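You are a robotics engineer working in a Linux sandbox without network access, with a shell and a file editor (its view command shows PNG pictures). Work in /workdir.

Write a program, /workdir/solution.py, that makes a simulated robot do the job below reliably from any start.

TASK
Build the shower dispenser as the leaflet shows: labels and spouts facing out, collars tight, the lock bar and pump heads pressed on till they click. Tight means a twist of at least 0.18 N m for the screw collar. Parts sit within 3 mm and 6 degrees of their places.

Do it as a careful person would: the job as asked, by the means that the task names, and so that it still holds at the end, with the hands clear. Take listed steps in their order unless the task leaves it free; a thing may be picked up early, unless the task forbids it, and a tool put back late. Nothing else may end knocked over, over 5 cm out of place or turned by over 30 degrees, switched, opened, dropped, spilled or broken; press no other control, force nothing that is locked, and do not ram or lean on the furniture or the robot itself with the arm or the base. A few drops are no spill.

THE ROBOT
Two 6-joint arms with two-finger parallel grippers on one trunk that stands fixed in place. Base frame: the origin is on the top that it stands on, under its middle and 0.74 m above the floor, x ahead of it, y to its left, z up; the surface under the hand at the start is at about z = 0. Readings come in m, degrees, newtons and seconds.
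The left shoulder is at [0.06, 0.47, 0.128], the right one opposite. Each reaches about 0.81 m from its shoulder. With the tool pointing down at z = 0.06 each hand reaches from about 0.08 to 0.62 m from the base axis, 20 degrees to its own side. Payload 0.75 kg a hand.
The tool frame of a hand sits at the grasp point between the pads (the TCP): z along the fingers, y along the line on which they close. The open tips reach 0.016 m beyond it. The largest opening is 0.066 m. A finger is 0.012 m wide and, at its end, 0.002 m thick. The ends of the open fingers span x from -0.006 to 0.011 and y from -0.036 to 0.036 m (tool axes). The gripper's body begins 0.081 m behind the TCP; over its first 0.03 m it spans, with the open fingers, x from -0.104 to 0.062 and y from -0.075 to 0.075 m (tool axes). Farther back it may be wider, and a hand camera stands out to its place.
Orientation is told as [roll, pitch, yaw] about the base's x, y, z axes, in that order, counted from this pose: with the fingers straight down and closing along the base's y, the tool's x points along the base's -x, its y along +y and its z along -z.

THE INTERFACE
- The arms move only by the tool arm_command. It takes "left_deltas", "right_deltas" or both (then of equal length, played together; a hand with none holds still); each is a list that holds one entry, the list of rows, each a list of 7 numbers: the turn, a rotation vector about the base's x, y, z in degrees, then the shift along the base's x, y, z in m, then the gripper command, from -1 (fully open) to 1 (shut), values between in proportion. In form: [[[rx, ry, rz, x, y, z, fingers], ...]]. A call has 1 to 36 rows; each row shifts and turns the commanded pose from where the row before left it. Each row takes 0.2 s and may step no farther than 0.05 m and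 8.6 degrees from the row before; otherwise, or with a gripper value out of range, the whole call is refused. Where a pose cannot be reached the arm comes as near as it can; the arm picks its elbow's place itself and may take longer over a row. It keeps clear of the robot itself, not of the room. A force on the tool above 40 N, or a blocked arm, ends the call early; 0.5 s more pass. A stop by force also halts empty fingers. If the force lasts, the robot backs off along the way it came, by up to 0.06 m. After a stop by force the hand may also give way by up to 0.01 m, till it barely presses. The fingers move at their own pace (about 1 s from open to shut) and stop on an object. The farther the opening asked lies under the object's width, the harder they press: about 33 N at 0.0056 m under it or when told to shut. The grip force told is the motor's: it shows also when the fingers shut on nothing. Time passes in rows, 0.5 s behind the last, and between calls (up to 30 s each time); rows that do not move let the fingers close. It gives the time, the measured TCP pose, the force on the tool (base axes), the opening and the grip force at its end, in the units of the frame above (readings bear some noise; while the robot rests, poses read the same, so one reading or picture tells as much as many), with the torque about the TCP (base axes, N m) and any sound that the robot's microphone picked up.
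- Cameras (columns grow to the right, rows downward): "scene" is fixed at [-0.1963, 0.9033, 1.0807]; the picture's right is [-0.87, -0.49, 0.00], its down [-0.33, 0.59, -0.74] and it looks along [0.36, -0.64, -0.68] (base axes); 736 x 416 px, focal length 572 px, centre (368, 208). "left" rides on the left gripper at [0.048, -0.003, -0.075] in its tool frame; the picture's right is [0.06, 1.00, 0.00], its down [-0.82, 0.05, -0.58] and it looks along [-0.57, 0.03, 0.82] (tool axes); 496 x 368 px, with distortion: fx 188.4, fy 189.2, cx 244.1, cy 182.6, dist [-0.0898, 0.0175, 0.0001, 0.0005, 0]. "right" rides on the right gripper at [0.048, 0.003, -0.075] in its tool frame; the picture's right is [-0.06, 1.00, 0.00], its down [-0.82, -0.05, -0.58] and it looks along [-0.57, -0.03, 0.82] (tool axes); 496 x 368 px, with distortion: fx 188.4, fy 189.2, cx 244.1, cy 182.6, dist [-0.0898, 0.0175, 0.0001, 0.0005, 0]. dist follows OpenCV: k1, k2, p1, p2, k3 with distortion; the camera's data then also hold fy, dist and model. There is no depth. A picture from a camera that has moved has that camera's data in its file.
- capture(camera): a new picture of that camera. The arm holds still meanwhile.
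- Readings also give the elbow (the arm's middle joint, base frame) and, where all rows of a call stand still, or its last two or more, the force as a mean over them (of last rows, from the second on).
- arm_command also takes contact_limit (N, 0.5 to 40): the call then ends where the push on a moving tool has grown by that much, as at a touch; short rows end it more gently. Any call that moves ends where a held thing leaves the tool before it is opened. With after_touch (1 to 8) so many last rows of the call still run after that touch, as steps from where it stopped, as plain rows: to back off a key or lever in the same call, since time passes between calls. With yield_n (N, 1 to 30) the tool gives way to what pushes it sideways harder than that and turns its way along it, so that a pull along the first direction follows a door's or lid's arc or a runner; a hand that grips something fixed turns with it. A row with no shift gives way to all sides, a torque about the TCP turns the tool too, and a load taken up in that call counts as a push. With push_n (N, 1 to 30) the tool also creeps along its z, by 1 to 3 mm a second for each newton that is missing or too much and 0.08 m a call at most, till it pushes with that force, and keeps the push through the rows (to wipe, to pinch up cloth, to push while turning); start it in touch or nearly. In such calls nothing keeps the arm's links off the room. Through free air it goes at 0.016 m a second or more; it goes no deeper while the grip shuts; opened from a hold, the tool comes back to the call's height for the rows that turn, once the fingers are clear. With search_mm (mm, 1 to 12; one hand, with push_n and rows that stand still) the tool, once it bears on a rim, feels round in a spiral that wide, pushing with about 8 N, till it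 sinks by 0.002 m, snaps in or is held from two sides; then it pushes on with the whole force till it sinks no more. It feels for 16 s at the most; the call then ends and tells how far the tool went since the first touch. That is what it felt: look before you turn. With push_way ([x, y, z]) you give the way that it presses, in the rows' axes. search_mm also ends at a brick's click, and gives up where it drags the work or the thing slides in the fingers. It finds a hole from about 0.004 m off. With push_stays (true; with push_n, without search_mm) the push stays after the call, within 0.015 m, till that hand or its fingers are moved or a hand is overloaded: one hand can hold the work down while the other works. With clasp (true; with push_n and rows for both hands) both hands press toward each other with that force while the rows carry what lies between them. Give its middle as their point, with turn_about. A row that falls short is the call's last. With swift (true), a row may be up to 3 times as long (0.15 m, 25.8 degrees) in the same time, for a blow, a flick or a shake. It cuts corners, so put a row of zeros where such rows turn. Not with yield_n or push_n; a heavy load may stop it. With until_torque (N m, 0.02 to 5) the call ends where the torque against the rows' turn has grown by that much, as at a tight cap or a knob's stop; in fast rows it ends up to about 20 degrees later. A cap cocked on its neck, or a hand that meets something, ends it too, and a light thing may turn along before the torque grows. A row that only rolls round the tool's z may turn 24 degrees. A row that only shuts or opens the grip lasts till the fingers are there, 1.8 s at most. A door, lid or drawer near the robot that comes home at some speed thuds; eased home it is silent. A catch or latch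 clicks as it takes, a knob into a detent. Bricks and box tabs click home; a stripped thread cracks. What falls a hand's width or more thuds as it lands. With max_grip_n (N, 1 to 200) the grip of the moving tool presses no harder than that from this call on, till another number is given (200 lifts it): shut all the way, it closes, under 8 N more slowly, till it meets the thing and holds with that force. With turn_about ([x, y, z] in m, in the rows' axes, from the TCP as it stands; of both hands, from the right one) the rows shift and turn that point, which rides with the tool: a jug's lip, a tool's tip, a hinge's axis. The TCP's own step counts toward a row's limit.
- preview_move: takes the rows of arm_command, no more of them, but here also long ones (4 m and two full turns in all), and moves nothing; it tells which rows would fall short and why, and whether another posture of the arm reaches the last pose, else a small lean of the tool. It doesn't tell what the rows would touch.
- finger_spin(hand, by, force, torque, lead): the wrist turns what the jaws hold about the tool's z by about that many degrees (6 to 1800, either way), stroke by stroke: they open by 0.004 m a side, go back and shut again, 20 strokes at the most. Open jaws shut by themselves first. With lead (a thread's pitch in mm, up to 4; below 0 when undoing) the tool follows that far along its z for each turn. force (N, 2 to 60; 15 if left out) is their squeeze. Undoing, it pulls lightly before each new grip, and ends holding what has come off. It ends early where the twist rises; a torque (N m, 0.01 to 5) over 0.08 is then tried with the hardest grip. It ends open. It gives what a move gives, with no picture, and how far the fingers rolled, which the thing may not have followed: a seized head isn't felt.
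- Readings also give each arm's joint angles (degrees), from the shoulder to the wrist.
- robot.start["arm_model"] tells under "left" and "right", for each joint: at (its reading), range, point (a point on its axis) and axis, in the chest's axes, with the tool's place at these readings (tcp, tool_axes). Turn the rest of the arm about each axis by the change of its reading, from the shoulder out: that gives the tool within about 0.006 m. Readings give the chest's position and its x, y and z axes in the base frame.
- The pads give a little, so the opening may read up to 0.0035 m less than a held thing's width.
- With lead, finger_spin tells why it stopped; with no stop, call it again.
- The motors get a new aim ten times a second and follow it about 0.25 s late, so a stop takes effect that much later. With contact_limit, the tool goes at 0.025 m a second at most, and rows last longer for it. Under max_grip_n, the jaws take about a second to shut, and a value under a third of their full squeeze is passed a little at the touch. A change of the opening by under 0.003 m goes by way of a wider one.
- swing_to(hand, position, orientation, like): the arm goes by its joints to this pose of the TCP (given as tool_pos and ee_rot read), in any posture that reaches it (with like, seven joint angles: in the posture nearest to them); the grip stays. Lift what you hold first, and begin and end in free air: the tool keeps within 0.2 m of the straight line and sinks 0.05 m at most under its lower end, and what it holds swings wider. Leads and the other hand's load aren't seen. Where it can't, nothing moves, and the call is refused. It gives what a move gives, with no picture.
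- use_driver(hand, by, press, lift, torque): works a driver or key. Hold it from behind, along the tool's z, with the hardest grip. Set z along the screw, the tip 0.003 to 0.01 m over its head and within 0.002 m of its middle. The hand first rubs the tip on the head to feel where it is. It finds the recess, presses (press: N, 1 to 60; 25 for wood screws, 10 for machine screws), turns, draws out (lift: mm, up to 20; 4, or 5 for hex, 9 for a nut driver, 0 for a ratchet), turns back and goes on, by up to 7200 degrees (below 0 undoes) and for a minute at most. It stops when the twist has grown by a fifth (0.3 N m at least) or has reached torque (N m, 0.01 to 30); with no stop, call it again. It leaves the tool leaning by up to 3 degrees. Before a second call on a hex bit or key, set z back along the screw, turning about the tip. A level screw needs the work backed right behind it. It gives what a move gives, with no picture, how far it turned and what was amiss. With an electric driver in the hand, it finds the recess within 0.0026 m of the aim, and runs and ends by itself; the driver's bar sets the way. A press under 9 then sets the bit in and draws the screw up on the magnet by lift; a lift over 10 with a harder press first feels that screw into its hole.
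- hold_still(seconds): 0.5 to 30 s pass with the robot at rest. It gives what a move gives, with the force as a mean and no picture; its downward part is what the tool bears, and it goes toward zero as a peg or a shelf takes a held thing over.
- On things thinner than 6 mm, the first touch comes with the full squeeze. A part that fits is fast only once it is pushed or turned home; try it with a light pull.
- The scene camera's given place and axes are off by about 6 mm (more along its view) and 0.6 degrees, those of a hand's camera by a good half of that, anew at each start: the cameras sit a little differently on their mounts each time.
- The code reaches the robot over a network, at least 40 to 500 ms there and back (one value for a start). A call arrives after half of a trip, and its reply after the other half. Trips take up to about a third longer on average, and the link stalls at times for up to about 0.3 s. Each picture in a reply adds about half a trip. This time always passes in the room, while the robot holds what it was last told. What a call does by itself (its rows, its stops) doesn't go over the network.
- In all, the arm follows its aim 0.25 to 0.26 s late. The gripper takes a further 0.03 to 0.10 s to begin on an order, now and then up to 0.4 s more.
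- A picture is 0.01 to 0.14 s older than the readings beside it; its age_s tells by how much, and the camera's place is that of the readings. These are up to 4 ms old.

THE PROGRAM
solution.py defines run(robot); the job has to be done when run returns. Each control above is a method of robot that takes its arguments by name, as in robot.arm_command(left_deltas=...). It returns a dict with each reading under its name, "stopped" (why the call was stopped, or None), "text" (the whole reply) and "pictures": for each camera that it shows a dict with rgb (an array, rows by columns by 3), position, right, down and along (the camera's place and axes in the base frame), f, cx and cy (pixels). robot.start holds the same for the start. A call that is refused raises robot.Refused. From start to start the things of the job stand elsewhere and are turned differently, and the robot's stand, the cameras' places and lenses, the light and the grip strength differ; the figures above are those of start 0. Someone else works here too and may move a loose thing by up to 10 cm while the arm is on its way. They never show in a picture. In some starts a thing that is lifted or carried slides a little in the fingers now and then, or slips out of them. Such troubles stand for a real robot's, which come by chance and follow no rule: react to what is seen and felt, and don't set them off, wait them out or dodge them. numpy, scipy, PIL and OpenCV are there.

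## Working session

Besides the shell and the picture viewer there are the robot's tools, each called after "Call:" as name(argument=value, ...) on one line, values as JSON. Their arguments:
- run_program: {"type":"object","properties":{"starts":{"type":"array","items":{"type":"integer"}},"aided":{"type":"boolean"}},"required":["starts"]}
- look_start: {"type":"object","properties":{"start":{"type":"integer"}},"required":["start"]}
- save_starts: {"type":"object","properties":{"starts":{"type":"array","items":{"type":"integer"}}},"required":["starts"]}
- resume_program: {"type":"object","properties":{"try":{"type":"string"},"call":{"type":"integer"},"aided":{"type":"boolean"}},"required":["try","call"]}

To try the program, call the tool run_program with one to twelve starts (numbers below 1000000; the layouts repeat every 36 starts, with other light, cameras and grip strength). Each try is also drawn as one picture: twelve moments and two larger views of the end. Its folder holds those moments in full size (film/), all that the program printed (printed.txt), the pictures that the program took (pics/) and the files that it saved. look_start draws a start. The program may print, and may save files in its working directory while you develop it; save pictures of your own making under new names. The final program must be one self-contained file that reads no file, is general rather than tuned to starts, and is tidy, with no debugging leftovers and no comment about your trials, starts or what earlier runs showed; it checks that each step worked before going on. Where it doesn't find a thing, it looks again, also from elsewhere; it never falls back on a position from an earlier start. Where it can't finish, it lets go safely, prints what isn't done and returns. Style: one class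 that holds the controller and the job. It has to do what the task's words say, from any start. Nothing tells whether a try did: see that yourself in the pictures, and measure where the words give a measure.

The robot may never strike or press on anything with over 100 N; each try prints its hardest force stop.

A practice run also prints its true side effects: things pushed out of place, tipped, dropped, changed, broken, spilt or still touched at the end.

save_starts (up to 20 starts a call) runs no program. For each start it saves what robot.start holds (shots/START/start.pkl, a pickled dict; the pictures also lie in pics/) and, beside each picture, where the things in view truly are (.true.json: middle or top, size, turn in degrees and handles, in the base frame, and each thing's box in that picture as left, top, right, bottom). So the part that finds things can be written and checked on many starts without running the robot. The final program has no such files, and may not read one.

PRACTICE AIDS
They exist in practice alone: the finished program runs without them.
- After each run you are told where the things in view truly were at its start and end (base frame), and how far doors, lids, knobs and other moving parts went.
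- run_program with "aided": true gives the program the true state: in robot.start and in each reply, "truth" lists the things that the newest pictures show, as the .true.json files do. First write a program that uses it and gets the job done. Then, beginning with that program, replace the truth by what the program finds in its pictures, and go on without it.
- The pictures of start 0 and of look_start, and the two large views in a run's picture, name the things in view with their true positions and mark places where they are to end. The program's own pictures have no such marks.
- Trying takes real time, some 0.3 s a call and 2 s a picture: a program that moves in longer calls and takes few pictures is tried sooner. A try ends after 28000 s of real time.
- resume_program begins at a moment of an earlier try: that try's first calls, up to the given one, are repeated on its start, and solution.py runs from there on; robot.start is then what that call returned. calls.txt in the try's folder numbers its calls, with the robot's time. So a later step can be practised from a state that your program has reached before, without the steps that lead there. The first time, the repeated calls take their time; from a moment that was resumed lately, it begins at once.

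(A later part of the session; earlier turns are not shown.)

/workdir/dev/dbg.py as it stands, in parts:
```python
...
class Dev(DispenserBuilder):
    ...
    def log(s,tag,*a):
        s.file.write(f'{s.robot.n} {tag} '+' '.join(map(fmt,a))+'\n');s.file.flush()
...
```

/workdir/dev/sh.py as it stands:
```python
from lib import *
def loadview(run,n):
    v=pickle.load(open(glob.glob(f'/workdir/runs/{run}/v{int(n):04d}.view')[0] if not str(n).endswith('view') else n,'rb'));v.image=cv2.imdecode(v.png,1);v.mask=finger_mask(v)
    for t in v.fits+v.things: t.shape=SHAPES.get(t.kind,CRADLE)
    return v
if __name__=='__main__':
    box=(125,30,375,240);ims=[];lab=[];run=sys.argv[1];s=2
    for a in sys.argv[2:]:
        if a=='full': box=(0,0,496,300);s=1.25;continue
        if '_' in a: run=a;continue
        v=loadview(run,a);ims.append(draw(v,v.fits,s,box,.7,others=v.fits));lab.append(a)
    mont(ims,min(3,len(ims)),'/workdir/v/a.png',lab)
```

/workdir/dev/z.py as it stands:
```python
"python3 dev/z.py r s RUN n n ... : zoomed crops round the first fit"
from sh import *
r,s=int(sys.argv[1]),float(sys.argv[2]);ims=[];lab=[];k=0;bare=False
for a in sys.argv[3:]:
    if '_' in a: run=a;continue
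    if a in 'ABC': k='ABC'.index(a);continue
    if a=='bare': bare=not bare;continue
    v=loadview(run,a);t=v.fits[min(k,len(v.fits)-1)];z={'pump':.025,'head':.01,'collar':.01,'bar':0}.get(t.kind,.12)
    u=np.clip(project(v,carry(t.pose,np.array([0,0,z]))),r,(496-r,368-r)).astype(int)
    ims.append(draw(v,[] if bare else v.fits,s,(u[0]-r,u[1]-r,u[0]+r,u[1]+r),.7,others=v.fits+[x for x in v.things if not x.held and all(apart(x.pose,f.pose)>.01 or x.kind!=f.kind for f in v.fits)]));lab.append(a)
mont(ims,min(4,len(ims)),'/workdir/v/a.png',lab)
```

View /workdir/v/a.png

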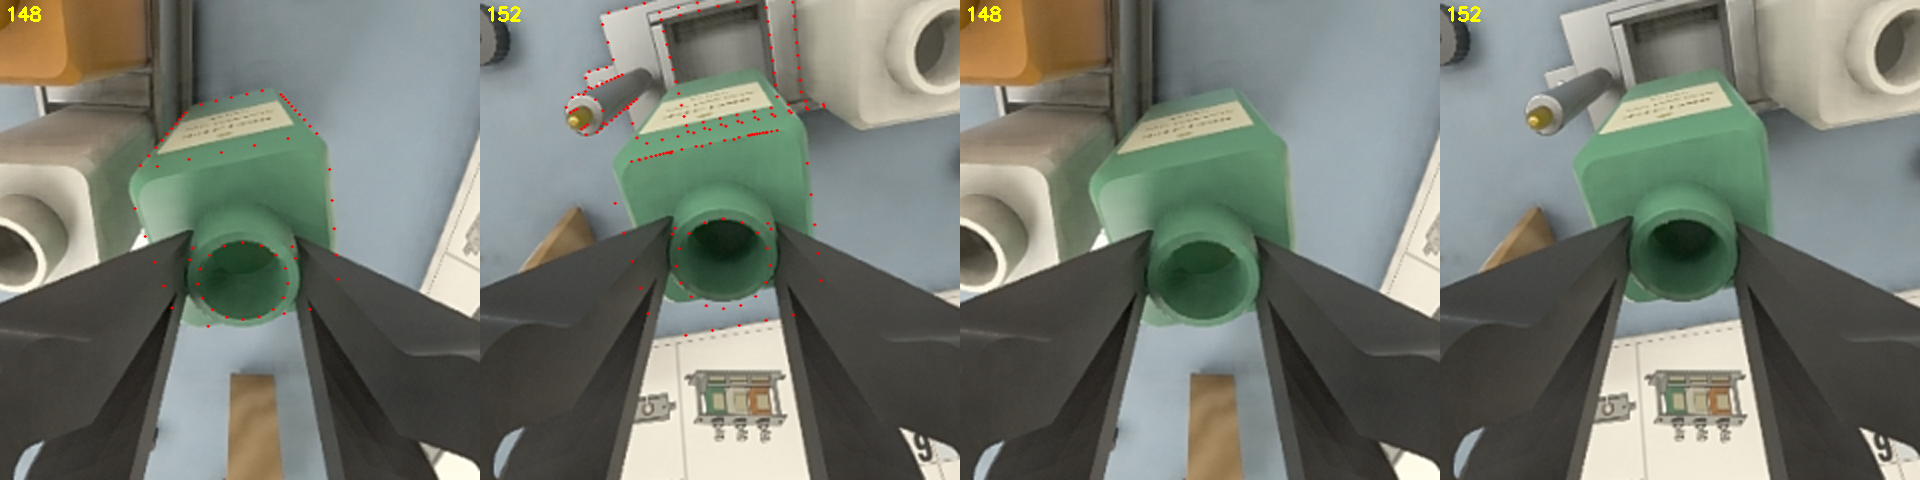

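```bash
cd /workdir; cat dev/hl.py; grep -n "SLIDE\b.*=\|FIRM_HOLD\b.*=\|LOOSE_HOLD\b.*=\|GOOD_MATCH.*=" src/[a-f]*.py; cat src/e_find.py; python3 - <<'E'
import glob,re,numpy as np
for f in sorted(glob.glob('/workdir/runs/02[3-7]_*/log.txt')):
    for l in open(f):
        m=re.match(r'(\d+) held (\w+) m([\d.]+)/(\d+) \[(.*?)\] \[(.*?)\] (.*)',l)
        if m:
            r=np.array(m[5].split(),float);t=np.array(m[6].split(),float)
            if np.linalg.norm(r)>4 or np.linalg.norm(t)>3.5: print(f.split('/')[3],l.strip()[:130])
E
```

```text
"large changes of the hold: python3 dev/hl.py 023"
import sys,glob,re,numpy as np
n={};
for d in sorted(glob.glob(f'/workdir/runs/{sys.argv[1]}_start*')):
    for l in open(d+'/log.txt'):
        m=re.match(r'(\d+) held (\w+) (m\S+) \[(.*?)\] \[(.*?)\] (.*)',l)
        if not m: continue
        r,s=(np.array(m[k].split(),float) for k in (4,5));n.setdefault(m[2],[]).append(float(m[3][1:5]))
        if np.linalg.norm(r[:2])>float(sys.argv[2]) or (np.linalg.norm(s)>3 and m[2] in('collar','head','pump')): print(d.split('start')[1],m[1],m[2],m[3],r,s,m[6].split('] ')[-1])
print({k:(len(v),np.quantile(v,[.1,.5]).round(2).tolist()) for k,v in n.items()})
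src/e_find.py:11:GOOD_MATCH = 0.55
src/e_find.py:12:FIRM_HOLD = [0.7 * DEG, 1 * DEG, 1.5 * DEG, 0.001, 0.0006, 0.001]
src/e_find.py:13:LOOSE_HOLD = [1 * DEG, 4 * DEG, 2 * DEG, 0.003, 0.0007, 0.003]
src/e_find.py:14:SLIDE = np.array([0, 7 * DEG, 4 * DEG, 0.003, 0, 0.004])


# ----------------------------------------------------------------- finding

COLOURS = {"orange": "orange", "white": "pale", "green": "green"}
SHAPES = {"leaflet": leaflet_shape(), "rack": rack_shape(), "pump": pump_shape(), "rest": rest_shape(),
          **{name: bottle_shape(colour) for name, colour in COLOURS.items()},
          "bar": bar_shape(), "collar": collar_shape(), "head": head_shape(), "capped": pump_shape(True)}
TABLE = (-0.06, 0.66, -0.74, 0.74)
AREAS = {"leaflet": (0.45, 0.8, -0.5, 0.5)}
GOOD_MATCH = 0.55
FIRM_HOLD = [0.7 * DEG, 1 * DEG, 1.5 * DEG, 0.001, 0.0006, 0.001]
LOOSE_HOLD = [1 * DEG, 4 * DEG, 2 * DEG, 0.003, 0.0007, 0.003]
SLIDE = np.array([0, 7 * DEG, 4 * DEG, 0.003, 0, 0.004])
LABEL_WARMTH = {"orange": -0.45, "white": 0.11, "green": 0.3}


def on_table(shift, yaw=12 * DEG, lean=0.05 * DEG, height=0.0005):
    """Slack for a thing that stands on something level."""
    return np.array([lean, lean, yaw, shift, shift, height])


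def facing(views, pose, limit=0.5, most=8):
    """The pictures that show a place from nearest."""
    def distance(view):
        return np.linalg.norm(view.pose[:3, 3] - pose[:3, 3]) + 0.1 * read_map(view.mask, project(view, pose[:3, 3]))
    return sorted((view for view in views if distance(view) < limit
                   and (np.abs(project(view, pose[:3, 3]) - view.centre) < view.centre + 60).all()), key=distance)[:most]


def trial_poses(kind, pose, seated):
    """Where to begin fitting a thing that a search put at this pose, or that may sit, well or badly, in a seat there."""
    if seated:
        return [raised(pose, height) for height in (0, -0.005, 0.005, 0.01, 0.015)]
    if kind == "bar":
        return [pose @ frame(z * UP, turn(1, roll * DEG)) for z, roll in ((0, 0), (0.013, 0), (0.007, 15), (0.007, -15))]
    step, twist = SHAPES[kind].cell, 0.6 * SHAPES[kind].period / SHAPES[kind].yaws
    return [nudged(pose, np.array([0, 0, yaw * twist, x * step, y * step, 0])) for yaw, x, y in (
        (0, 0, 0), (0, 1, 0), (0, -1, 0), (0, 0, 1), (0, 0, -1), (1, 0.6, 0.6), (-1, -0.6, 0.6), (1, -0.6, -0.6), (-1, 0.6, -0.6))]


def fit_thing(kind, pose, views, known, seat=None):
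    """The best fit of a thing's edges near a pose."""
    seated = seat is not None and seat.kind != "rack"
    slack = on_table(0.008, 6 * DEG, 6 * DEG, 0.006) if kind == "bar" else on_table(2 * SHAPES[kind].cell)
    slack = on_table(0.003, 12 * DEG, 4 * DEG, 0.003) if seated else slack
    views, best = facing(views, pose, 0.65 if kind == "leaflet" else 0.5), None
    for start in trial_poses(kind, pose, seated):
        fit = fit_pose(Record(shape=SHAPES[kind], pose=start), views, slack, known, (7, 5, 3.5, 2.5, 2, 1.5))
        if best is None or fit.match > best.match:
            best = fit
        if best.match > 0.75:
            break
    return Record(kind=kind, shape=SHAPES[kind], **vars(best))


def convincing(thing):
    return thing.match > GOOD_MATCH and thing.seen > 0.4 * len(thing.shape.edges)


def coverage(view, points, things):
    """How well (0 to 1) a picture shows each point."""
    eye = view.pose[:3, 3]
    return (ramp(np.linalg.norm(points - eye, axis=1), 0.5, 0.3) * (1 - read_map(view.mask, project(view, points)))
            * ~hidden_by(gather(things), eye, points))


def find(kind, views, known, wanted):
    """Up to so many things of a kind that the pictures show, other than the known things."""
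    masks, found = [cover_mask(view, known) for view in views], []
    for guess in search(SHAPES[kind], views, masks, AREAS.get(kind, TABLE), wanted + 3):
        if len(found) < wanted and guess.score > 0.25 and all(apart(guess.pose, one.pose) > 0.024 for one in found):
            thing = fit_thing(kind, guess.pose, views, known)
            if convincing(thing) and all(apart(thing.pose, one.pose) > 0.02 for one in found):
                found.append(thing)
    return found


def label_marks(bottle):
    """For each face of a bottle, points on its label, below it and above it."""
    across = np.linspace(-0.013, 0.013, 7)
    faces = bottle.pose @ upright((0, 0, 0), np.arange(4) * np.pi / 2)
    return [[carry(face, lattice([-0.0255], across, heights))
             for heights in (np.linspace(0.066, 0.104, 8), [0.045, 0.052], [0.115, 0.118])] for face in faces], faces


def label_scores(bottle, views, known):
    """For each face of a bottle, how like a label it looks (0 to 1), or NaN where no picture tells."""
    blockers, scores = gather(known), np.full(4, np.nan)
    for k, (marks, face) in enumerate(zip(*label_marks(bottle))):
        points, values = np.vstack(marks), []
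        for view in views:
            sight = view.pose[:3, 3] - marks[0].mean(0)
            size = -sight @ face[:3, 0] / (sight @ sight)
            if (size > 0.6 and read_map(view.mask, project(view, points)).mean() < 0.1
                    and hidden_by(blockers, view.pose[:3, 3], points).mean() < 0.1):
                on, below, above = (float(np.median(read_map(view.colours["warmth"], project(view, one)))) for one in marks)
                values.append((ramp((on - (below + above) / 2) / LABEL_WARMTH[bottle.kind], 0, 1), size ** 2))
        if values:
            scores[k] = np.average([value for value, _ in values], weights=[weight for _, weight in values])
    return scores


def label_face(scores):
    """The face that bears the label, if the scores settle it."""
    if (scores > 0.65).sum() == 1 and (scores > 0.5).sum() == 1:
        return int(np.nanargmax(scores))
    if (scores < 0.35).sum() == 3 and not (scores < 0.35).all():
        return int(np.argmin(scores < 0.35))
    return None
023_start0 322 held collar m0.98/30 [2.1 1.6 6.6] [-0.2  0.5  0.4] T [0.269, 0.188, 0.211] y132 t1 z0.202
023_start0 388 held collar m0.87/36 [-2.8 -1.9  7. ] [-0.  0.  1.] T [0.269, 0.124, 0.21] y-28 t0 z0.201
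023_start0 510 held collar m0.77/36 [ 4.9  0.4 -2.5] [ 1.3  4.1 -1.9] T [0.247, 0.073, 0.209] y-91 t2 z0.199
023_start2 333 held collar m0.90/29 [-3.6  2.  -0.4] [-1.3 -1.6  1.8] T [0.25, 0.02, 0.206] y26 t0 z0.197
023_start22 652 held head m0.85/39 [-0.4 -3.5 -2.8] [2.2 0.  1.5] T [0.152, 0.0, 0.059] y-117 t5 z0.047
023_start5 490 held collar m0.98/31 [ 2.7 -1.7 -6.1] [-0.1 -0.4  0.9] T [0.269, -0.118, 0.211] y-5 t0 z0.201
023_start5 590 held collar m0.99/29 [-0.   3.9  4.4] [-0.3  0.   0.6] T [0.285, -0.147, 0.212] y130 t0 z0.203
023_start5 601 held collar m0.77/29 [-0.3  3.   5.5] [ 0.2 -0.1 -0.3] T [0.252, -0.147, 0.181] y127 t0 z0.172
023_start5 613 held collar m0.65/28 [ 0.1 -0.1 -1.6] [ 0.7 -0.2  4.2] T [0.279, -0.152, 0.216] y126 t12 z0.203
023_start5 694 held collar m1.00/27 [-2.9  1.7 -2.9] [-0.2 -0.3  1.1] T [0.271, -0.118, 0.213] y3 t0 z0.204
023_start5 720 held collar m0.96/29 [-3.2  2.1 -4.8] [-0.4 -0.7  1.1] T [0.265, -0.12, 0.211] y7 t0 z0.202
023_start6 358 held collar m0.95/32 [2.8 1.6 3.5] [0.  0.1 0.9] T [0.32, 0.14, 0.214] y132 t0 z0.205
023_start6 664 held head m0.89/46 [ 2.   4.2 -5.2] [-0.7  0.2  0. ] T [0.288, 0.099, 0.225] y-91 t0 z0.214
023_start7 247 held pump m0.82/39 [-2.3  7.7  1.7] [-1.5 -0.6 -1.1] T [0.301, -0.049, 0.218] y180 t3 z0.134
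023_start7 302 held pump m0.94/59 [ -0.   -0.3 -10. ] [0.9 1.1 1.6] T [0.302, -0.111, 0.246] y-42 t1 z0.163
023_start7 416 held collar m1.00/28 [-1.4  1.1  4.9] [ 0.1 -0.   1.5] T [0.318, -0.029, 0.211] y-150 t0 z0.202
023_start7 483 held collar m0.93/30 [ 3.2 -1.7  3.2] [1.1 1.4 1.4] T [0.317, -0.09, 0.209] y85 t0 z0.2
025_start1 742 held head m0.75/43 [-4.3  9.5 -0.6] [ 0.6  0.  -1.5] T [0.288, -0.168, 0.225] y-97 t1 z0.214
025_start10 624 held bar m0.36/77 [-8.8  0.7  1.1] [ 0.   0.7 -6.7] T [0.287, -0.01, 0.202] y87 t22 z0.15 191.4
025_start10 753 held bar m0.41/67 [-9.   0.5  4.9] [ 0.1 -3.  -1.2] T [0.293, -0.013, 0.197] y90 t34 z0.165 195.2
025_start10 867 held bar m0.40/63 [-9.8 -0.3 -3.3] [ 0.1 -3.4 -3.2] T [0.293, -0.013, 0.197] y93 t36 z0.168 192.9
025_start5 747 held head m1.00/38 [-2.6 -5.4 -4.7] [ 0.4 -0.4  4.8] T [0.208, -0.135, 0.235] y-93 t3 z0.223
025_start9 677 held head m0.90/42 [ 0.3  3.5 -3.4] [ 1.6 -1.   0.9] T [0.325, -0.116, 0.231] y-90 t2 z0.22
027_start10 589 held bar m0.72/80 [21.8 -1.9 -1. ] [ 0.7  0.4 -1. ] T [0.286, -0.024, 0.205] y87 t23 z0.151
027_start12 152 held green m0.85/51 [ -3.  -12.9  -0.4] [28.8 -6.8  6.4] T [0.329, 0.024, 0.129] y-90 t1 z0.058 69.4
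027_start14 116 held white m0.89/54 [-0.2 -0.7 -4.3] [ 1.7 -0.8 -0.5] T [0.301, -0.045, 0.127] y-95 t1 z0.056 58.8
027_start14 836 held head m0.88/45 [0.7 1.5 4.4] [-1.   0.4  0.4] T [0.23, -0.337, 0.042] y-139 t0 z0.032 32.8
027_start15 72 held orange m0.94/52 [ 2.1 -0.3 -0.1] [ 0.6  4.4 -0.1] T [0.348, 0.36, 0.1] y4 t0 z0.03 29.5
027_start15 105 held orange m0.78/57 [-0.4  0.   0.1] [-1.  -1.5 -8. ] T [0.26, -0.009, 0.134] y-91 t8 z0.06 53.2
027_start15 243 held orange m0.72/56 [ 0.6  0.7 -4.2] [-1.8  1.2 -0.2] T [0.178, -0.05, 0.119] y-69 t9 z0.044 36.9
027_start15 881 held head m0.88/44 [-3.3  6.2  3.9] [ 0.8  0.6 -3.4] T [0.098, -0.299, 0.04] y119 t0 z0.03 26.4
027_start17 72 held orange m0.91/54 [ 0.1 -0.2 -0.5] [ 0.4  0.3 -8.7] T [0.029, 0.217, 0.093] y0 t0 z0.022 22.9
027_start17 677 held head m0.95/38 [ 0.3  1.6 -4. ] [-0.3  0.3  2.5] T [0.251, 0.151, 0.227] y-95 t0 z0.217
027_start18 190 held pump m0.82/55 [-3.   3.1  0.5] [-0.2 -0.4 -1. ] T [0.399, -0.228, 0.227] y-90 t2 z0.144
027_start7 637 held head m0.90/31 [-2.3 -1.  -1.8] [0.4 0.6 4.9] T [0.098, -0.083, 0.054] y-166 t6 z0.042 46.4
027_start7 751 held head m0.89/39 [ 1.6 -3.4  0.3] [ 3.7  1.7 -4. ] T [0.286, -0.118, 0.223] y-88 t1 z0.212
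```

```bash
cd /workdir; awk '$1>=60 && $1<=135' runs/027_start15/log.txt | cut -c1-150; awk '$1>=235 && $1<=275' runs/027_start15/log.txt | cut -c1-150
```

```text
60 add cradle [ 293.1 -101.7    0. ] 0 0 m1.00/0 
60 add leaflet [ 650.  -226.8    0. ] 1 0 m0.89/226 
60 add rack [ 385.9 -392.5    0. ] 0 0 m0.84/208 
60 add pump [ 385.5 -452.6  136.4] 0 0 m0.75/134 T [0.395, -0.45, 0.094] y-90 t0 z0.011
60 add pump [ 385.9 -392.6  136.3] 0 0 m0.75/361 T [0.395, -0.39, 0.094] y-90 t0 z0.011
60 add pump [ 386.4 -332.5  136.2] 0 0 m0.77/392 T [0.395, -0.33, 0.094] y-90 t0 z0.011
60 add rest [236.5 222.9  -0.6] 0 0 m0.62/360 
60 add orange [347.7 356.4   0.7] 3 0 m0.70/380 T [0.35, 0.359, 0.071] y3 t0 z0.0
60 add green [425.9  65.3   0.8] 5 0 m0.79/489 T [0.431, 0.068, 0.071] y95 t0 z0.0
60 add white [400.8 275.    0.6] -21 0 m0.76/379 T [0.404, 0.278, 0.071] y-21 t0 z0.0
60 add bar [159.8  46.3   8.1] -37 4 m0.91/821 T [0.165, 0.046, 0.011] y-126 t4 z0.0
60 add collar [ 413.4 -193.4   -0.1] 0 0 m0.89/360 T [0.421, -0.19, 0.009] y-42 t0 z0.0
60 add collar [ 170.8 -180.8   -0.3] 0 0 m0.94/512 T [0.178, -0.18, 0.009] y-55 t0 z0.0
60 add collar [ 180.4 -389.4   -0.1] 0 0 m0.96/504 T [0.189, -0.388, 0.009] y37 t0 z0.0
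60 add head [ 465.5 -259.3    0.3] 88 0 m0.86/339 T [0.473, -0.268, 0.011] y-2 t0 z0.0
60 add head [  77.2 -306.6   -0.1] -151 0 m0.81/328 T [0.096, -0.3, 0.011] y119 t0 z0.0
60 add head [ 492.4 -381.     0.2] 60 0 m0.91/241 T [0.495, -0.388, 0.011] y-30 t0 z0.0
60 saved survey t 113 cpu 62 MB 374
60 MOVE orange left 0.7 (7 10) (7 10)  t 113
62 sight/reach_for orange m0.89/64 [ 0.3  0.  -0.3] [-0.2  1.2 -0.5] T [0.35, 0.359, 0.071] y3 t0 z0.0 0.2
64 sight/reach_for orange m0.95/62 [ 0.2 -0.   0.1] [-0.3  0.2 -0.3] T [0.35, 0.359, 0.071] y3 t0 z0.0 -0.0
67 lower (2.7 10.8) (1.8 -0.6) [0.4 0.5 2.4]
70 shut 26.2 33.6
72 held orange m0.94/52 [ 2.1 -0.3 -0.1] [ 0.6  4.4 -0.1] T [0.348, 0.36, 0.1] y4 t0 z0.03 29.5
76 held orange m0.92/54 [0.2 0.  0.2] [-0.   0.4 -0. ] T [0.261, -0.009, 0.132] y-90 t3 z0.06 60.6
76 sight/approach cradle m0.91/205 [-0.1  0.   0. ] [ 0.2 -0.1  0. ]  0.0
78 held orange m0.88/54 [-0.1 -0.1  0.5] [ 0.2 -0.2 -0. ] T [0.296, -0.027, 0.127] y-90 t3 z0.055 55.8
85 lower (1.0 14.3) (4.2 9.3) [ 4.2 -3.8 11.6]
90 held orange m0.77/43 [0.4 0.5 0.1] [-1.6  0.9 -0.6] T [0.261, -0.01, 0.133] y-91 t5 z0.06 60.7
90 sight/approach cradle m0.89/202 [-0.1  0.  -0. ] [ 0.2 -0.1 -0.1]  -0.1
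92 held orange m0.66/35 [0.2 0.2 0.7] [-0.2  0.3 -0. ] T [0.297, -0.031, 0.128] y-91 t5 z0.055 55.5
100 lower (0.7 16.8) (5.3 8.4) [ 4.7 -6.8 12.9]
105 held orange m0.78/57 [-0.4  0.   0.1] [-1.  -1.5 -8. ] T [0.26, -0.009, 0.134] y-91 t8 z0.06 53.2
105 sight/approach cradle m0.89/206 [-0.1 -0.   0. ] [ 0.2  0.1 -0.1]  -0.1
107 held orange m0.76/56 [ 0.1 -0.2 -0.7] [ 0.3  0.1 -0.5] T [0.295, -0.029, 0.137] y-91 t8 z0.062 55.7
117 lower (0.2 17.8) (3.4 0.6) [  4.3 -13.2   4.8]
118 held orange m0.73/56 [-0.1 -0.1  1.4] [ 0.5 -0.4 -0.3] T [0.295, -0.032, 0.115] y-90 t8 z0.041 33.7
123   # arm_command {'stopped': 'stopped in row 2 (left hand): the force on the tool passed its limit at 42 N (the readings are from after the stop)'}
126 lower (16.5 25.2) (4.1 27.4) [0.5 2.2 8. ]
237 lower (2.2 28.7) (1.7 28.4) [ 1.9 -7.6  6.7]
237 feel orange False 111 (4.1 26.4) [ 2.4 -3.1 27.4]
239 SETBACK the orange does not go into its place 416.7
243 held orange m0.72/56 [ 0.6  0.7 -4.2] [-1.8  1.2 -0.2] T [0.178, -0.05, 0.119] y-69 t9 z0.044 36.9
249 lower (0.9 12.1) (0.8 -2.0) [  2.8 -13.4   1.9]
253 sight/confirm orange m0.21/65 [ 0.  0. -3.] [ 1.2 -2.4  0. ] T [0.179, -0.054, 0.071] y-65 t0 z0.0 0.0
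253 look_at confirm
255 sight/confirm orange m0.21/80 [0.  0.  1.6] [ 0.3 -0.7 -0. ] T [0.179, -0.054, 0.071] y-65 t0 z0.0 -0.0
258 look_at seek
260 add orange [173.6 -54.7  -0.2] 25 0 m0.96/65 T [0.179, -0.054, 0.071] y-65 t0 z0.0
260 look_at face
263 MOVE orange right 0.2 (0 5) (0 5)  t 462
265 sight/reach_for orange m0.92/65 [-0.1 -0.1  0.1] [-0.7  1.  -0. ] T [0.179, -0.054, 0.071] y-65 t0 z0.0 -0.3
267 sight/reach_for orange m0.88/64 [-0.1 -0.1 -0.2] [0.2 0.  0.2] T [0.179, -0.054, 0.071] y-65 t0 z0.0 -0.1
269 lower (0.4 7.0) (0.3 -0.4) [ 0.8 -0.1  2.4]
270 shut 25.0 33.6
272 held orange m0.89/52 [ 0.1 -0.3 -0.3] [0.6 0.6 0.2] T [0.179, -0.054, 0.099] y-66 t0 z0.028 28.5
275 held orange m0.85/52 [-0.1  0.1 -0.1] [-0.1 -0.2 -0.1] T [0.303, -0.027, 0.13] y-91 t0 z0.06 59.6
275 sight/approach cradle m0.88/66 [-0. -0. -0.] [-0.2  0.3  0.1]  0.1
```

```bash
cd /workdir; awk '$1>=720' runs/027_start18/log.txt | cut -c1-150 | head -100
```

```text
722 sight/confirm collar m0.80/53 [ 0.8  0.7 -0. ] [-0.1 -0.4 -0.7] T [0.3, -0.068, 0.146] y106 t0 z0.137 136.1
722 MOVE bar left 0.3 (1 1) (1 1)  t 1285
726 sight/reach_for bar m0.94/82 [-0.1  0.4 -0. ] [-0.5  0.6 -0.6] T [0.141, 0.233, 0.005] y30 t1 z0.0 1.6
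728 sight/reach_for bar m0.87/82 [-0. -0. -0.] [-0.2 -0.2  0.3] T [0.141, 0.233, 0.005] y30 t1 z0.0 1.9
731 lower (1.4 11.5) (0.8 -0.9) [ 0.7 -0.5  3.5]
732 shut 53.4 33.0
734 held bar m0.83/78 [ 0.2 -0.2 -0.2] [0.4 0.2 0.5] T [0.144, 0.234, 0.034] y30 t1 z0.029 31.3
735   # arm_command {'stopped': 'stopped in row 9 (left hand): the held thing left the tool'}
735 SETBACK the bar slipped out of the fingers 1309.9
738 look_at seek
740 add bar [262.7 286.9   7.4] -50 3 m0.96/78 T [0.265, 0.287, 0.012] y40 t175 z0.0
740 MOVE bar left 0.4 (1 0) (1 1)  t 1316
743 sight/reach_for bar m0.90/83 [-0.7 -1.7  0.1] [0.4 0.8 0.7] T [0.265, 0.287, 0.012] y40 t175 z0.0 8.1
745 sight/reach_for bar m0.93/82 [-0.7 -0.4  0. ] [-0.3 -0.2  0.5] T [0.265, 0.287, 0.012] y40 t175 z0.0 8.6
749 lower (0.5 11.9) (0.4 -1.0) [0.2 0.  2.5]
750 shut 53.2 32.7
752 held bar m0.90/78 [-0.1 -0.1  0.1] [0.3 0.2 0.3] T [0.264, 0.287, 0.042] y40 t175 z0.03 38.9
755 held bar m0.86/78 [ 0.2  0.1 -0.1] [0.1 0.1 0.3] T [0.3, -0.02, 0.207] y-90 t179 z0.202 
755 sight/approach cradle m0.65/39 [ 0. -0. -0.] [0.4 0.1 0.3]  0.3
757 held bar m0.82/78 [-0.   0.2  0. ] [0.1 0.1 0. ] T [0.302, 0.0, 0.201] y-90 t179 z0.197 198.1
767 lower (0.8 28.4) (0.4 0.6) [ 0.5 -1.6  8.4]
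767 feel bar True 0 (0.4 -0.4) [-0.3 -0.1 -0.4]
768 press 10 [-0. -0. -0.] [ 0.6 -0.3 13.8]
769 press 15 [-0.   0.1 -0.1] [-2.   1.6 15.6]
770 press 19 [-0.   0.1 -0. ] [-1.9  5.4 19.4]
774 held bar m0.82/78 [ 0.9  0.2 -0.1] [0.  0.3 0.2] T [0.3, -0.022, 0.205] y-90 t179 z0.199 
774 sight/approach cradle m0.70/32 [0.  0.  0.1] [0.3 0.3 0.5]  0.5
776 held bar m0.87/77 [0.  0.2 0. ] [ 0.1 -0.2 -0.1] T [0.301, 0.0, 0.2] y-90 t179 z0.196 197.0
789 lower (1.0 30.0) (0.3 0.5) [ 1.4 -2.7  9.3]
789 feel bar True 0 (0.3 -0.5) [ 0.1 -0.2 -0.5]
790 press 10 [ 0.1 -0.  -0. ] [ 0.9 -1.5 12. ]
791 press 15 [-0.1 -0.1 -0. ] [ 0.5  2.4 15.3]
792 press 19 [-0.  -0.1 -0.2] [-1.3  4.3 18.3]
796 held bar m0.83/78 [ 1.1  0.1 -0.1] [-0.1  0.3  0.3] T [0.299, -0.019, 0.206] y-90 t178 z0.199 
796 sight/approach cradle m0.60/31 [ 0.  -0.   0.1] [0.2 0.4 0.5]  0.5
798 held bar m0.87/77 [0.1 0.1 0. ] [ 0.  -0.2  0. ] T [0.301, 0.0, 0.199] y-90 t179 z0.195 196.9
807 lower (0.6 28.5) (0.6 0.6) [ 2.1 -3.5  3.7]
807 feel bar True 0 (0.6 -0.4) [ 0.3 -0.3 -0.4]
808 press 10 [-0.  -0.3 -0. ] [ 0.3 -0.3 10.3]
809 press 15 [-0.1  0.2 -0.1] [-0.1  0.4 15.7]
810 press 19 [-0.  -0.1 -0.1] [-1.9  3.8 19.9]
812 SETBACK the bar does not go into its place 1438.2
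815   # arm_command {'stopped': 'stopped in row 5 (left hand): the held thing left the tool', 'heard': 'thud'}
818 look_at seek
820 add bar [155.  -26.7  -0.7] -8 0 m0.95/131 T [0.156, -0.026, 0.003] y-98 t180 z0.0
820 MOVE bar left 4.1 (0 1) (0 1) RELAY [227.8 334.    0. ] t 1453
823 sight/reach_for bar m0.89/84 [ 0.   0.3 -0.1] [-0.1  0.   0.2] T [0.156, -0.026, 0.003] y-98 t180 z0.0 -0.4
825 sight/reach_for bar m0.87/84 [ 0.   0.2 -0. ] [-0.   0.4  0. ] T [0.156, -0.026, 0.003] y-98 t180 z0.0 -0.4
828 lower (0.8 8.3) (1.8 -0.8) [-1.3  5.8  5.9]
832 shut 53.5 32.6
834 held bar m0.85/78 [ 0.1 -0.  -0.2] [ 0.2 -0.1 -0.1] T [0.155, -0.026, 0.028] y-98 t180 z0.025 25.1
835   # arm_command {'stopped': 'stopped in row 9 (left hand): the held thing left the tool'}
835 SETBACK the bar slipped out of the fingers 1477.7
838 look_at seek
840 add bar [156.4 -35.7  -0.7] -9 0 m0.98/108 T [0.157, -0.035, 0.003] y-99 t180 z0.0
840 MOVE bar left 1.4 (7 0) (7 0)  t 1485
843 sight/reach_for bar m0.90/93 [ 0.5 -0.1  0. ] [-0.4  0.8 -0.1] T [0.157, -0.035, 0.003] y-99 t180 z0.0 -0.8
845 sight/reach_for bar m0.81/88 [ 0.2 -0.3 -0.1] [ 0.3  0.3 -0.1] T [0.157, -0.035, 0.003] y-99 t180 z0.0 -1.0
848 lower (0.8 7.8) (0.6 1.2) [-1.5  5.4  9.1]
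852 shut 53.4 33.2
854 held bar m0.75/80 [ 0.   0.1 -0. ] [ 0.1  1.1 -0. ] T [0.158, -0.034, 0.031] y-99 t180 z0.027 26.5
858 held bar m0.84/80 [-0.2  0.   0.1] [0.2 0.1 0.3] T [0.3, 0.037, 0.203] y-90 t179 z0.199 199.8
858 sight/approach cradle m0.58/41 [ 0.  0. -0.] [ 0.  -0.4  0.1]  0.1
860 held bar m0.81/80 [-0.1  0.1 -0. ] [ 0.  -0.   0.1] T [0.3, -0.004, 0.203] y-90 t180 z0.199 199.7
871 lower (0.9 28.0) (1.3 10.9) [0.4 3.  8.7]
879 lower (0.5 14.5) (1.6 12.7) [ 1.  -1.  12.4]
890 lower (0.4 13.6) (0.9 0.2) [-0.7 -2.2  4.9]
890 feel bar True 19 (1.3 9.9) [-1.3  0.4 -0.8]
891 press 10 [-0.   0.2 -0.1] [-0.6  1.1  9.5]
892 press 15 [-0.   0.1 -0.3] [-2.6  5.  15.2]
893 press 19 [ 0.1 -0.7 -1.2] [-4.2  7.  18.6]
897 held bar m0.78/83 [ 2.2  0.2 -0.1] [0.1 1.  1.6] T [0.301, 0.04, 0.206] y-90 t178 z0.197 
897 sight/approach cradle m0.69/39 [ 0. -0. -0.] [-0.1 -0.3  0.2]  0.2
899 held bar m0.76/82 [ 0. -0. -0.] [-0.  -0.1 -0. ] T [0.3, -0.004, 0.203] y-90 t179 z0.199 199.1
910 lower (0.8 29.3) (1.3 0.2) [-0.8  3.9  9.6]
910 feel bar True 0 (1.3 -0.8) [-1.   0.9 -0.8]
911 press 10 [0. 0. 0.] [-1.   5.1 11.6]
912 press 15 [-0.   0.1 -0.3] [-1.1  5.3 14.4]
913 press 19 [-0.  -0.1 -0.6] [-2.9 10.  18.9]
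917 held bar m0.76/80 [ 1.1  0.  -0.1] [-0.   0.9  0.9] T [0.303, 0.039, 0.206] y-90 t179 z0.2 
917 sight/approach cradle m0.56/53 [-0.   0.  -0.2] [-1.4  0.2 -0.4]  -0.4
919 held bar m0.80/82 [ 0.1 -0.1 -0.1] [-0.  -0.2 -0.2] T [0.299, -0.002, 0.201] y-90 t179 z0.198 197.8
933 lower (0.2 29.8) (2.1 0.9) [ 0.2  2.9 11.6]
933 feel bar True 0 (2.1 -0.1) [-0.4  1.7 -0.1]
934 press 10 [0. 0. 0.] [0.5 3.4 9.9]
935 press 15 [-0.   0.1 -0.1] [-0.9  6.7 15.7]
936 press 19 [-0.   0.1 -0.3] [-2.7  9.7 19.5]
938 SETBACK the bar does not go into its place 1648.1
943 held bar m0.78/82 [-1.5  0.   0.2] [ 0.2 -0.1  0.4] T [0.178, -0.028, 0.044] y83 t178 z0.037 40.9
947 lower (1.7 11.3) (0.3 5.2) [-1.4  1.6  9.6]
951 sight/confirm bar m0.93/97 [ 0.1 -0.   0.8] [ 0.2 -0.   0.2] T [0.178, -0.028, 0.044] y83 t178 z0.037 0.2
951 MOVE bar left 1.1 (1 0) (1 1)  t 1674
954 sight/reach_for bar m0.89/82 [-0.4  0.2 -0.1] [ 0.1 -0.2 -1.1] T [0.178, -0.028, 0.044] y83 t178 z0.037 -0.9
956 sight/reach_for bar m0.84/81 [0.  0.2 0. ] [-0.  -0.1  0.3] T [0.178, -0.028, 0.044] y83 t178 z0.037 -0.7
958 lower (0.8 7.7) (1.0 0.8) [-0.7 -0.1  7.6]
959 shut 53.2 32.7
961 held bar m0.83/78 [ 0.2  0.1 -0. ] [0.2 0.5 0.1] T [0.185, 0.015, 0.03] y84 t179 z0.026 26.9
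962   # arm_command {'stopped': 'stopped in row 11 (left hand): the held thing left the tool', 'heard': 'thud'}
962 SETBACK the bar slipped out of the fingers 1691.0
966 saved end t 1699 cpu 155 MB 376
```

```bash
cd /workdir; cat dev/aims.py; head -20 runs/027_start18/log.txt | cut -c1-120; ls runs/027_start18 | grep -v view | head; grep -n "^73[4-6]\|^81[2-5]\|^83[45]\|^96[12]" runs/027_start18/calls.txt | cut -c1-400
```

```text
from lib import *
def load(run):
    out=[];f=open(glob.glob(f'/workdir/runs/{run}*')[0]+'/aims.pkl','rb')
    while True:
        try: out.append(pickle.load(f))
        except EOFError: return out
if __name__=='__main__':
    np.set_printoptions(precision=1)
    for n,h,c,c2,q0,l0,aim,q,F in load(sys.argv[1]):
        if int(sys.argv[2])<=n<=int(sys.argv[3]): print(n,h[0],c,c2,'p',tool_pose(h,q)[:3,3]*1e3,'q',q/DEG,'lead',(aim-q)/DEG,'F',F)
60 add cradle [298.9   0.    0. ] 0 0 m1.00/0 
60 add leaflet [638.1  -1.    0.3] -1 0 m0.80/297 
60 add rack [ 395.6 -289.7   -0.1] 0 0 m0.73/308 
60 add pump [ 396.  -349.9  136. ] 0 0 m0.73/497 T [0.395, -0.35, 0.094] y-90 t0 z0.011
60 add pump [ 395.7 -289.9  136.2] 0 0 m0.76/426 T [0.395, -0.29, 0.094] y-90 t0 z0.011
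60 add pump [ 395.3 -229.8  136.4] 0 0 m0.75/540 T [0.395, -0.23, 0.094] y-90 t0 z0.011
60 add orange [141.5  79.3   0.4] -23 0 m0.78/500 T [0.143, 0.08, 0.071] y67 t0 z0.0
60 add green [472.6  24.5   0.7] -33 0 m0.73/488 T [0.473, 0.024, 0.071] y-123 t0 z0.0
60 add white [324.5 202.9   0.6] -30 0 m0.82/424 T [0.326, 0.202, 0.071] y-30 t0 z0.0
60 add bar [139.2 232.7   2.1] -59 1 m0.90/791 T [0.141, 0.233, 0.005] y30 t1 z0.0
60 add collar [ 327.9 -255.9   -0.3] 0 0 m0.87/431 T [0.328, -0.256, 0.009] y81 t0 z0.0
60 add collar [ 283.  -401.4   -0.1] 0 0 m0.88/384 T [0.282, -0.401, 0.009] y122 t0 z0.0
60 add collar [372.9 -95.3  -0.1] 0 0 m0.94/508 T [0.373, -0.095, 0.009] y-62 t0 z0.0
60 add head [ 489.3 -169.3    0.1] 16 0 m0.86/500 T [0.166, -0.195, 0.011] y-108 t0 z0.0
60 add head [ 178.2 -199.     0. ] -16 0 m0.86/478 T [0.166, -0.195, 0.011] y-108 t0 z0.0
60 add head [ 227.2 -470.1   -0. ] 63 0 m0.83/271 T [0.22, -0.481, 0.011] y-27 t0 z0.0
60 saved survey t 107 cpu 62 MB 376
60 MOVE orange left 0.1 (0 14) (0 14)  t 107
63 sight/reach_for orange m0.81/80 [-0.1 -0.   1.1] [ 0.1  0.2 -0.2] T [0.143, 0.08, 0.071] y67 t0 z0.0 0.2
65 sight/reach_for orange m0.90/79 [ 0.  -0.  -0.1] [-0.1  0.   0. ] T [0.143, 0.08, 0.071] y67 t0 z0.0 0.2
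aims.pkl
calls.txt
end.state
film
film.png
log.txt
pics
printed.txt
solution.py
survey.state
734:734 1306.4 s capture
735:735 1309.9 s arm_command
736:736 1311.3 s arm_command
812:812 1438.2 s arm_command
813:813 1439.2 s swing_to
814:814 1442.5 s arm_command
815:815 1445.2 s arm_command
834:834 1474.6 s capture
835:835 1477.7 s arm_command
961:961 1687.2 s capture
962:962 1691.0 s arm_command
```

View /workdir/runs/027_start18/film.png

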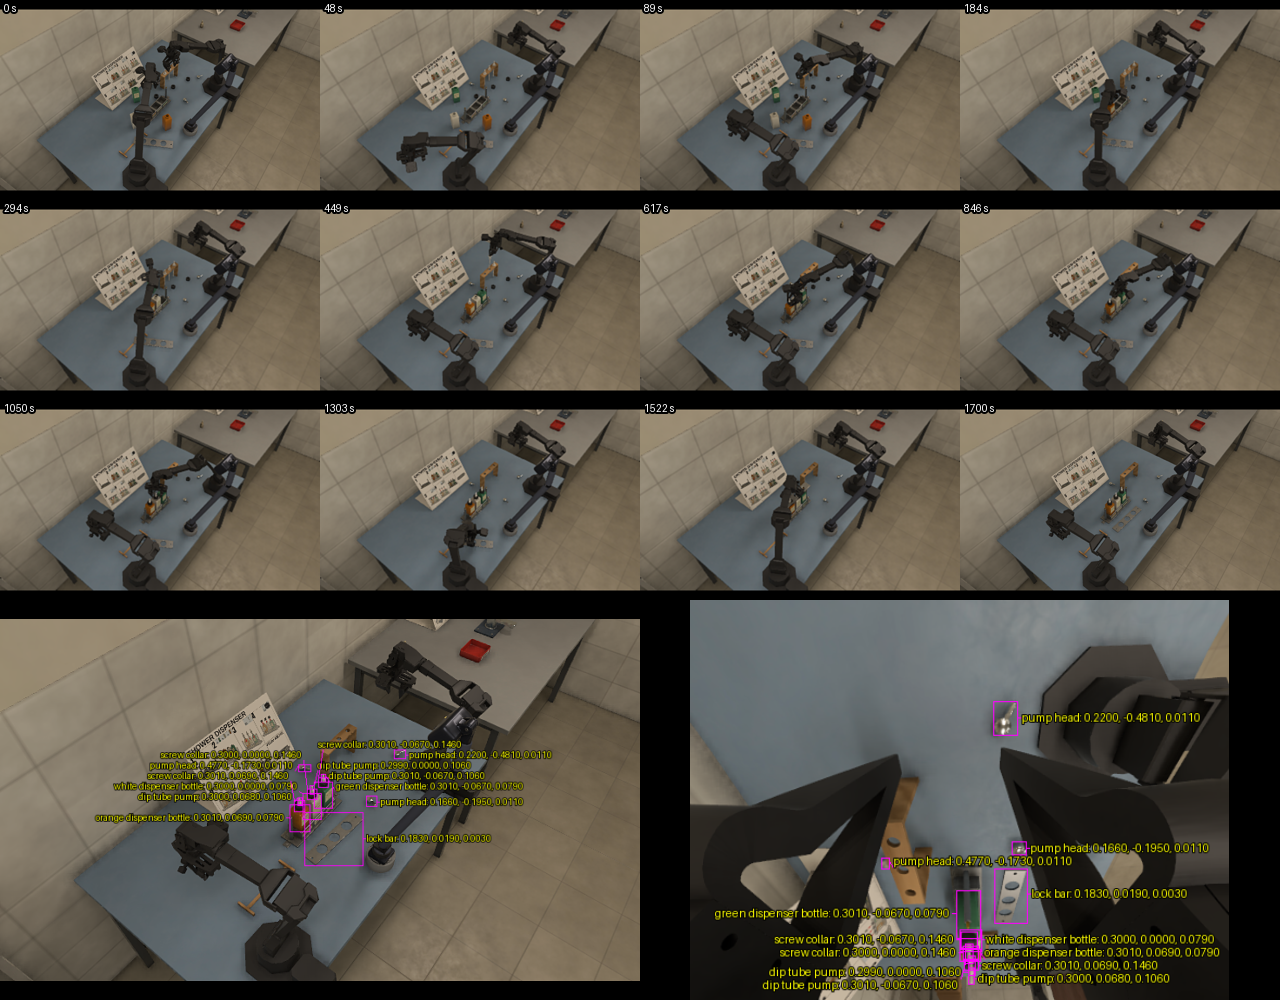

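```bash
cd /workdir/dev; for r in "731 737" "812 816" "832 836" "959 963"; do python3 aims.py 027_start18 $r | cut -c1-150; echo; done; python3 z.py 150 1.6 027_start18 bare 734 752 834 961 027_start10 586 589; grep -n "bar" ../runs/027_start10/log.txt | cut -c1-140 | head -20
```

```text
731 l correct lower p [137.8 230.6  17.1] q [-64.9  -4.5 140.9 -13.3  42.4  94.2] lead [-0.8 -0.3  0.2 -0.1 -0.4 -0.6] F [ 0.7 -0.5  3.5]
733 l follow glide p [140.2 231.2  45.4] q [-64.5  -8.9 138.3 -11.6  49.6  92.6] lead [-0.7 -1.5 -0.6 -0.2  0.  -0.7] F [ 1.5 -0.4 -6.2]

812 l follow glide p [298.8  -4.7 213.7] q [-61.7  26.1  57.   -4.3  83.1  28.3] lead [ 0.  -0.4 -0.9 -0.2 -0.1 -0.1] F [-3.7  7.6 -4.6]
814 l follow sweep p [200.4 -10.8 237.4] q [-72.1  21.   60.1  -4.   87.1  26.2] lead [-0.1 -2.4  0.3  0.1 -0.1 -0.2] F [  4.  -10.1   0.8]

833 l follow glide p [152.4 -31.7  38.9] q [-79.6  35.6  73.5  -0.   69.9  18.7] lead [-0.1 -2.2 -1.5  0.1  0.8  0.5] F [ 1.4 -1.4 -5.4]

960 l follow glide p [183.5  10.   43.3] q [-73.4  23.8  93.6  -4.6  52.9  24.9] lead [ 0.2 -2.  -1.  -0.5  0.   0.5] F [ 0.7 -1.  -5.4]

11:60 add bar [174.4 315.6   2.2] 70 1 m0.84/612 T [0.167, 0.317, 0.006] y-19 t1 z0.0
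225:573 MOVE bar left 0.3 (1 0) (1 1)  t 1227
226:578 sight/reach_for bar m0.87/83 [-0.   0.3 -0.2] [-1.   0.4 -0.2] T [0.167, 0.317, 0.006] y-19 t1 z0.0 2.1
227:580 sight/reach_for bar m0.78/82 [-0.   0.1  0. ] [-0.2  0.3  0. ] T [0.167, 0.317, 0.006] y-19 t1 z0.0 2.1
230:586 held bar m0.82/77 [-0.1 -0.6 -0.1] [ 0.  -0.3  0.2] T [0.17, 0.316, 0.034] y-19 t1 z0.028 30.6
231:589 held bar m0.72/80 [21.8 -1.9 -1. ] [ 0.7  0.4 -1. ] T [0.286, -0.024, 0.205] y87 t23 z0.151 
232:589 SETBACK the bar sits badly in the fingers 1265.0
233:594 held bar m0.81/76 [0.5 0.1 0.4] [-0.2  1.2  0.8] T [0.174, -0.014, 0.045] y83 t1 z0.039 41.0
235:602 sight/confirm bar m0.96/73 [-0.   0.3  0. ] [ 0.  -1.  -0.6] T [0.176, -0.01, 0.003] y83 t0 z0.0 -0.6
236:602 MOVE bar right 1.4 (0 1) (0 1)  t 1302
237:608 sight/reach_for bar m0.92/86 [ 0.3 -0.3  0.1] [-0.7  0.3 -0.1] T [0.176, -0.01, 0.003] y83 t0 z0.0 -0.7
238:610 sight/reach_for bar m0.87/84 [ 0.   0.1 -0. ] [ 0.  -0.   0.4] T [0.176, -0.01, 0.003] y83 t0 z0.0 -0.2
241:616 held bar m0.87/79 [ 0.  -0.1 -0.1] [0.3 0.  0.4] T [0.178, -0.011, 0.031] y82 t0 z0.028 28.1
242:620 held bar m0.83/79 [ 0.   0.1 -0.1] [0.2 0.2 0.1] T [0.298, -0.032, 0.205] y-90 t0 z0.202 
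244:622 held bar m0.78/79 [-0.   0.1 -0. ] [-0.  -0.1 -0. ] T [0.296, 0.0, 0.201] y-90 t0 z0.198 198.6
246:636 feel bar True 0 (1.0 0.9) [0.5 0.5 0.9]
249:641 sight/confirm bar m0.89/63 [-0.2 -0.1 -0.2] [-0.2 -0.2 -0.1] T [0.3, 0.0, 0.137] y-90 t0 z0.134 133.4
292:724 END lock bar [0.3, 0.0, 0.137] -90.0 0 [0.134, 0.14]
```

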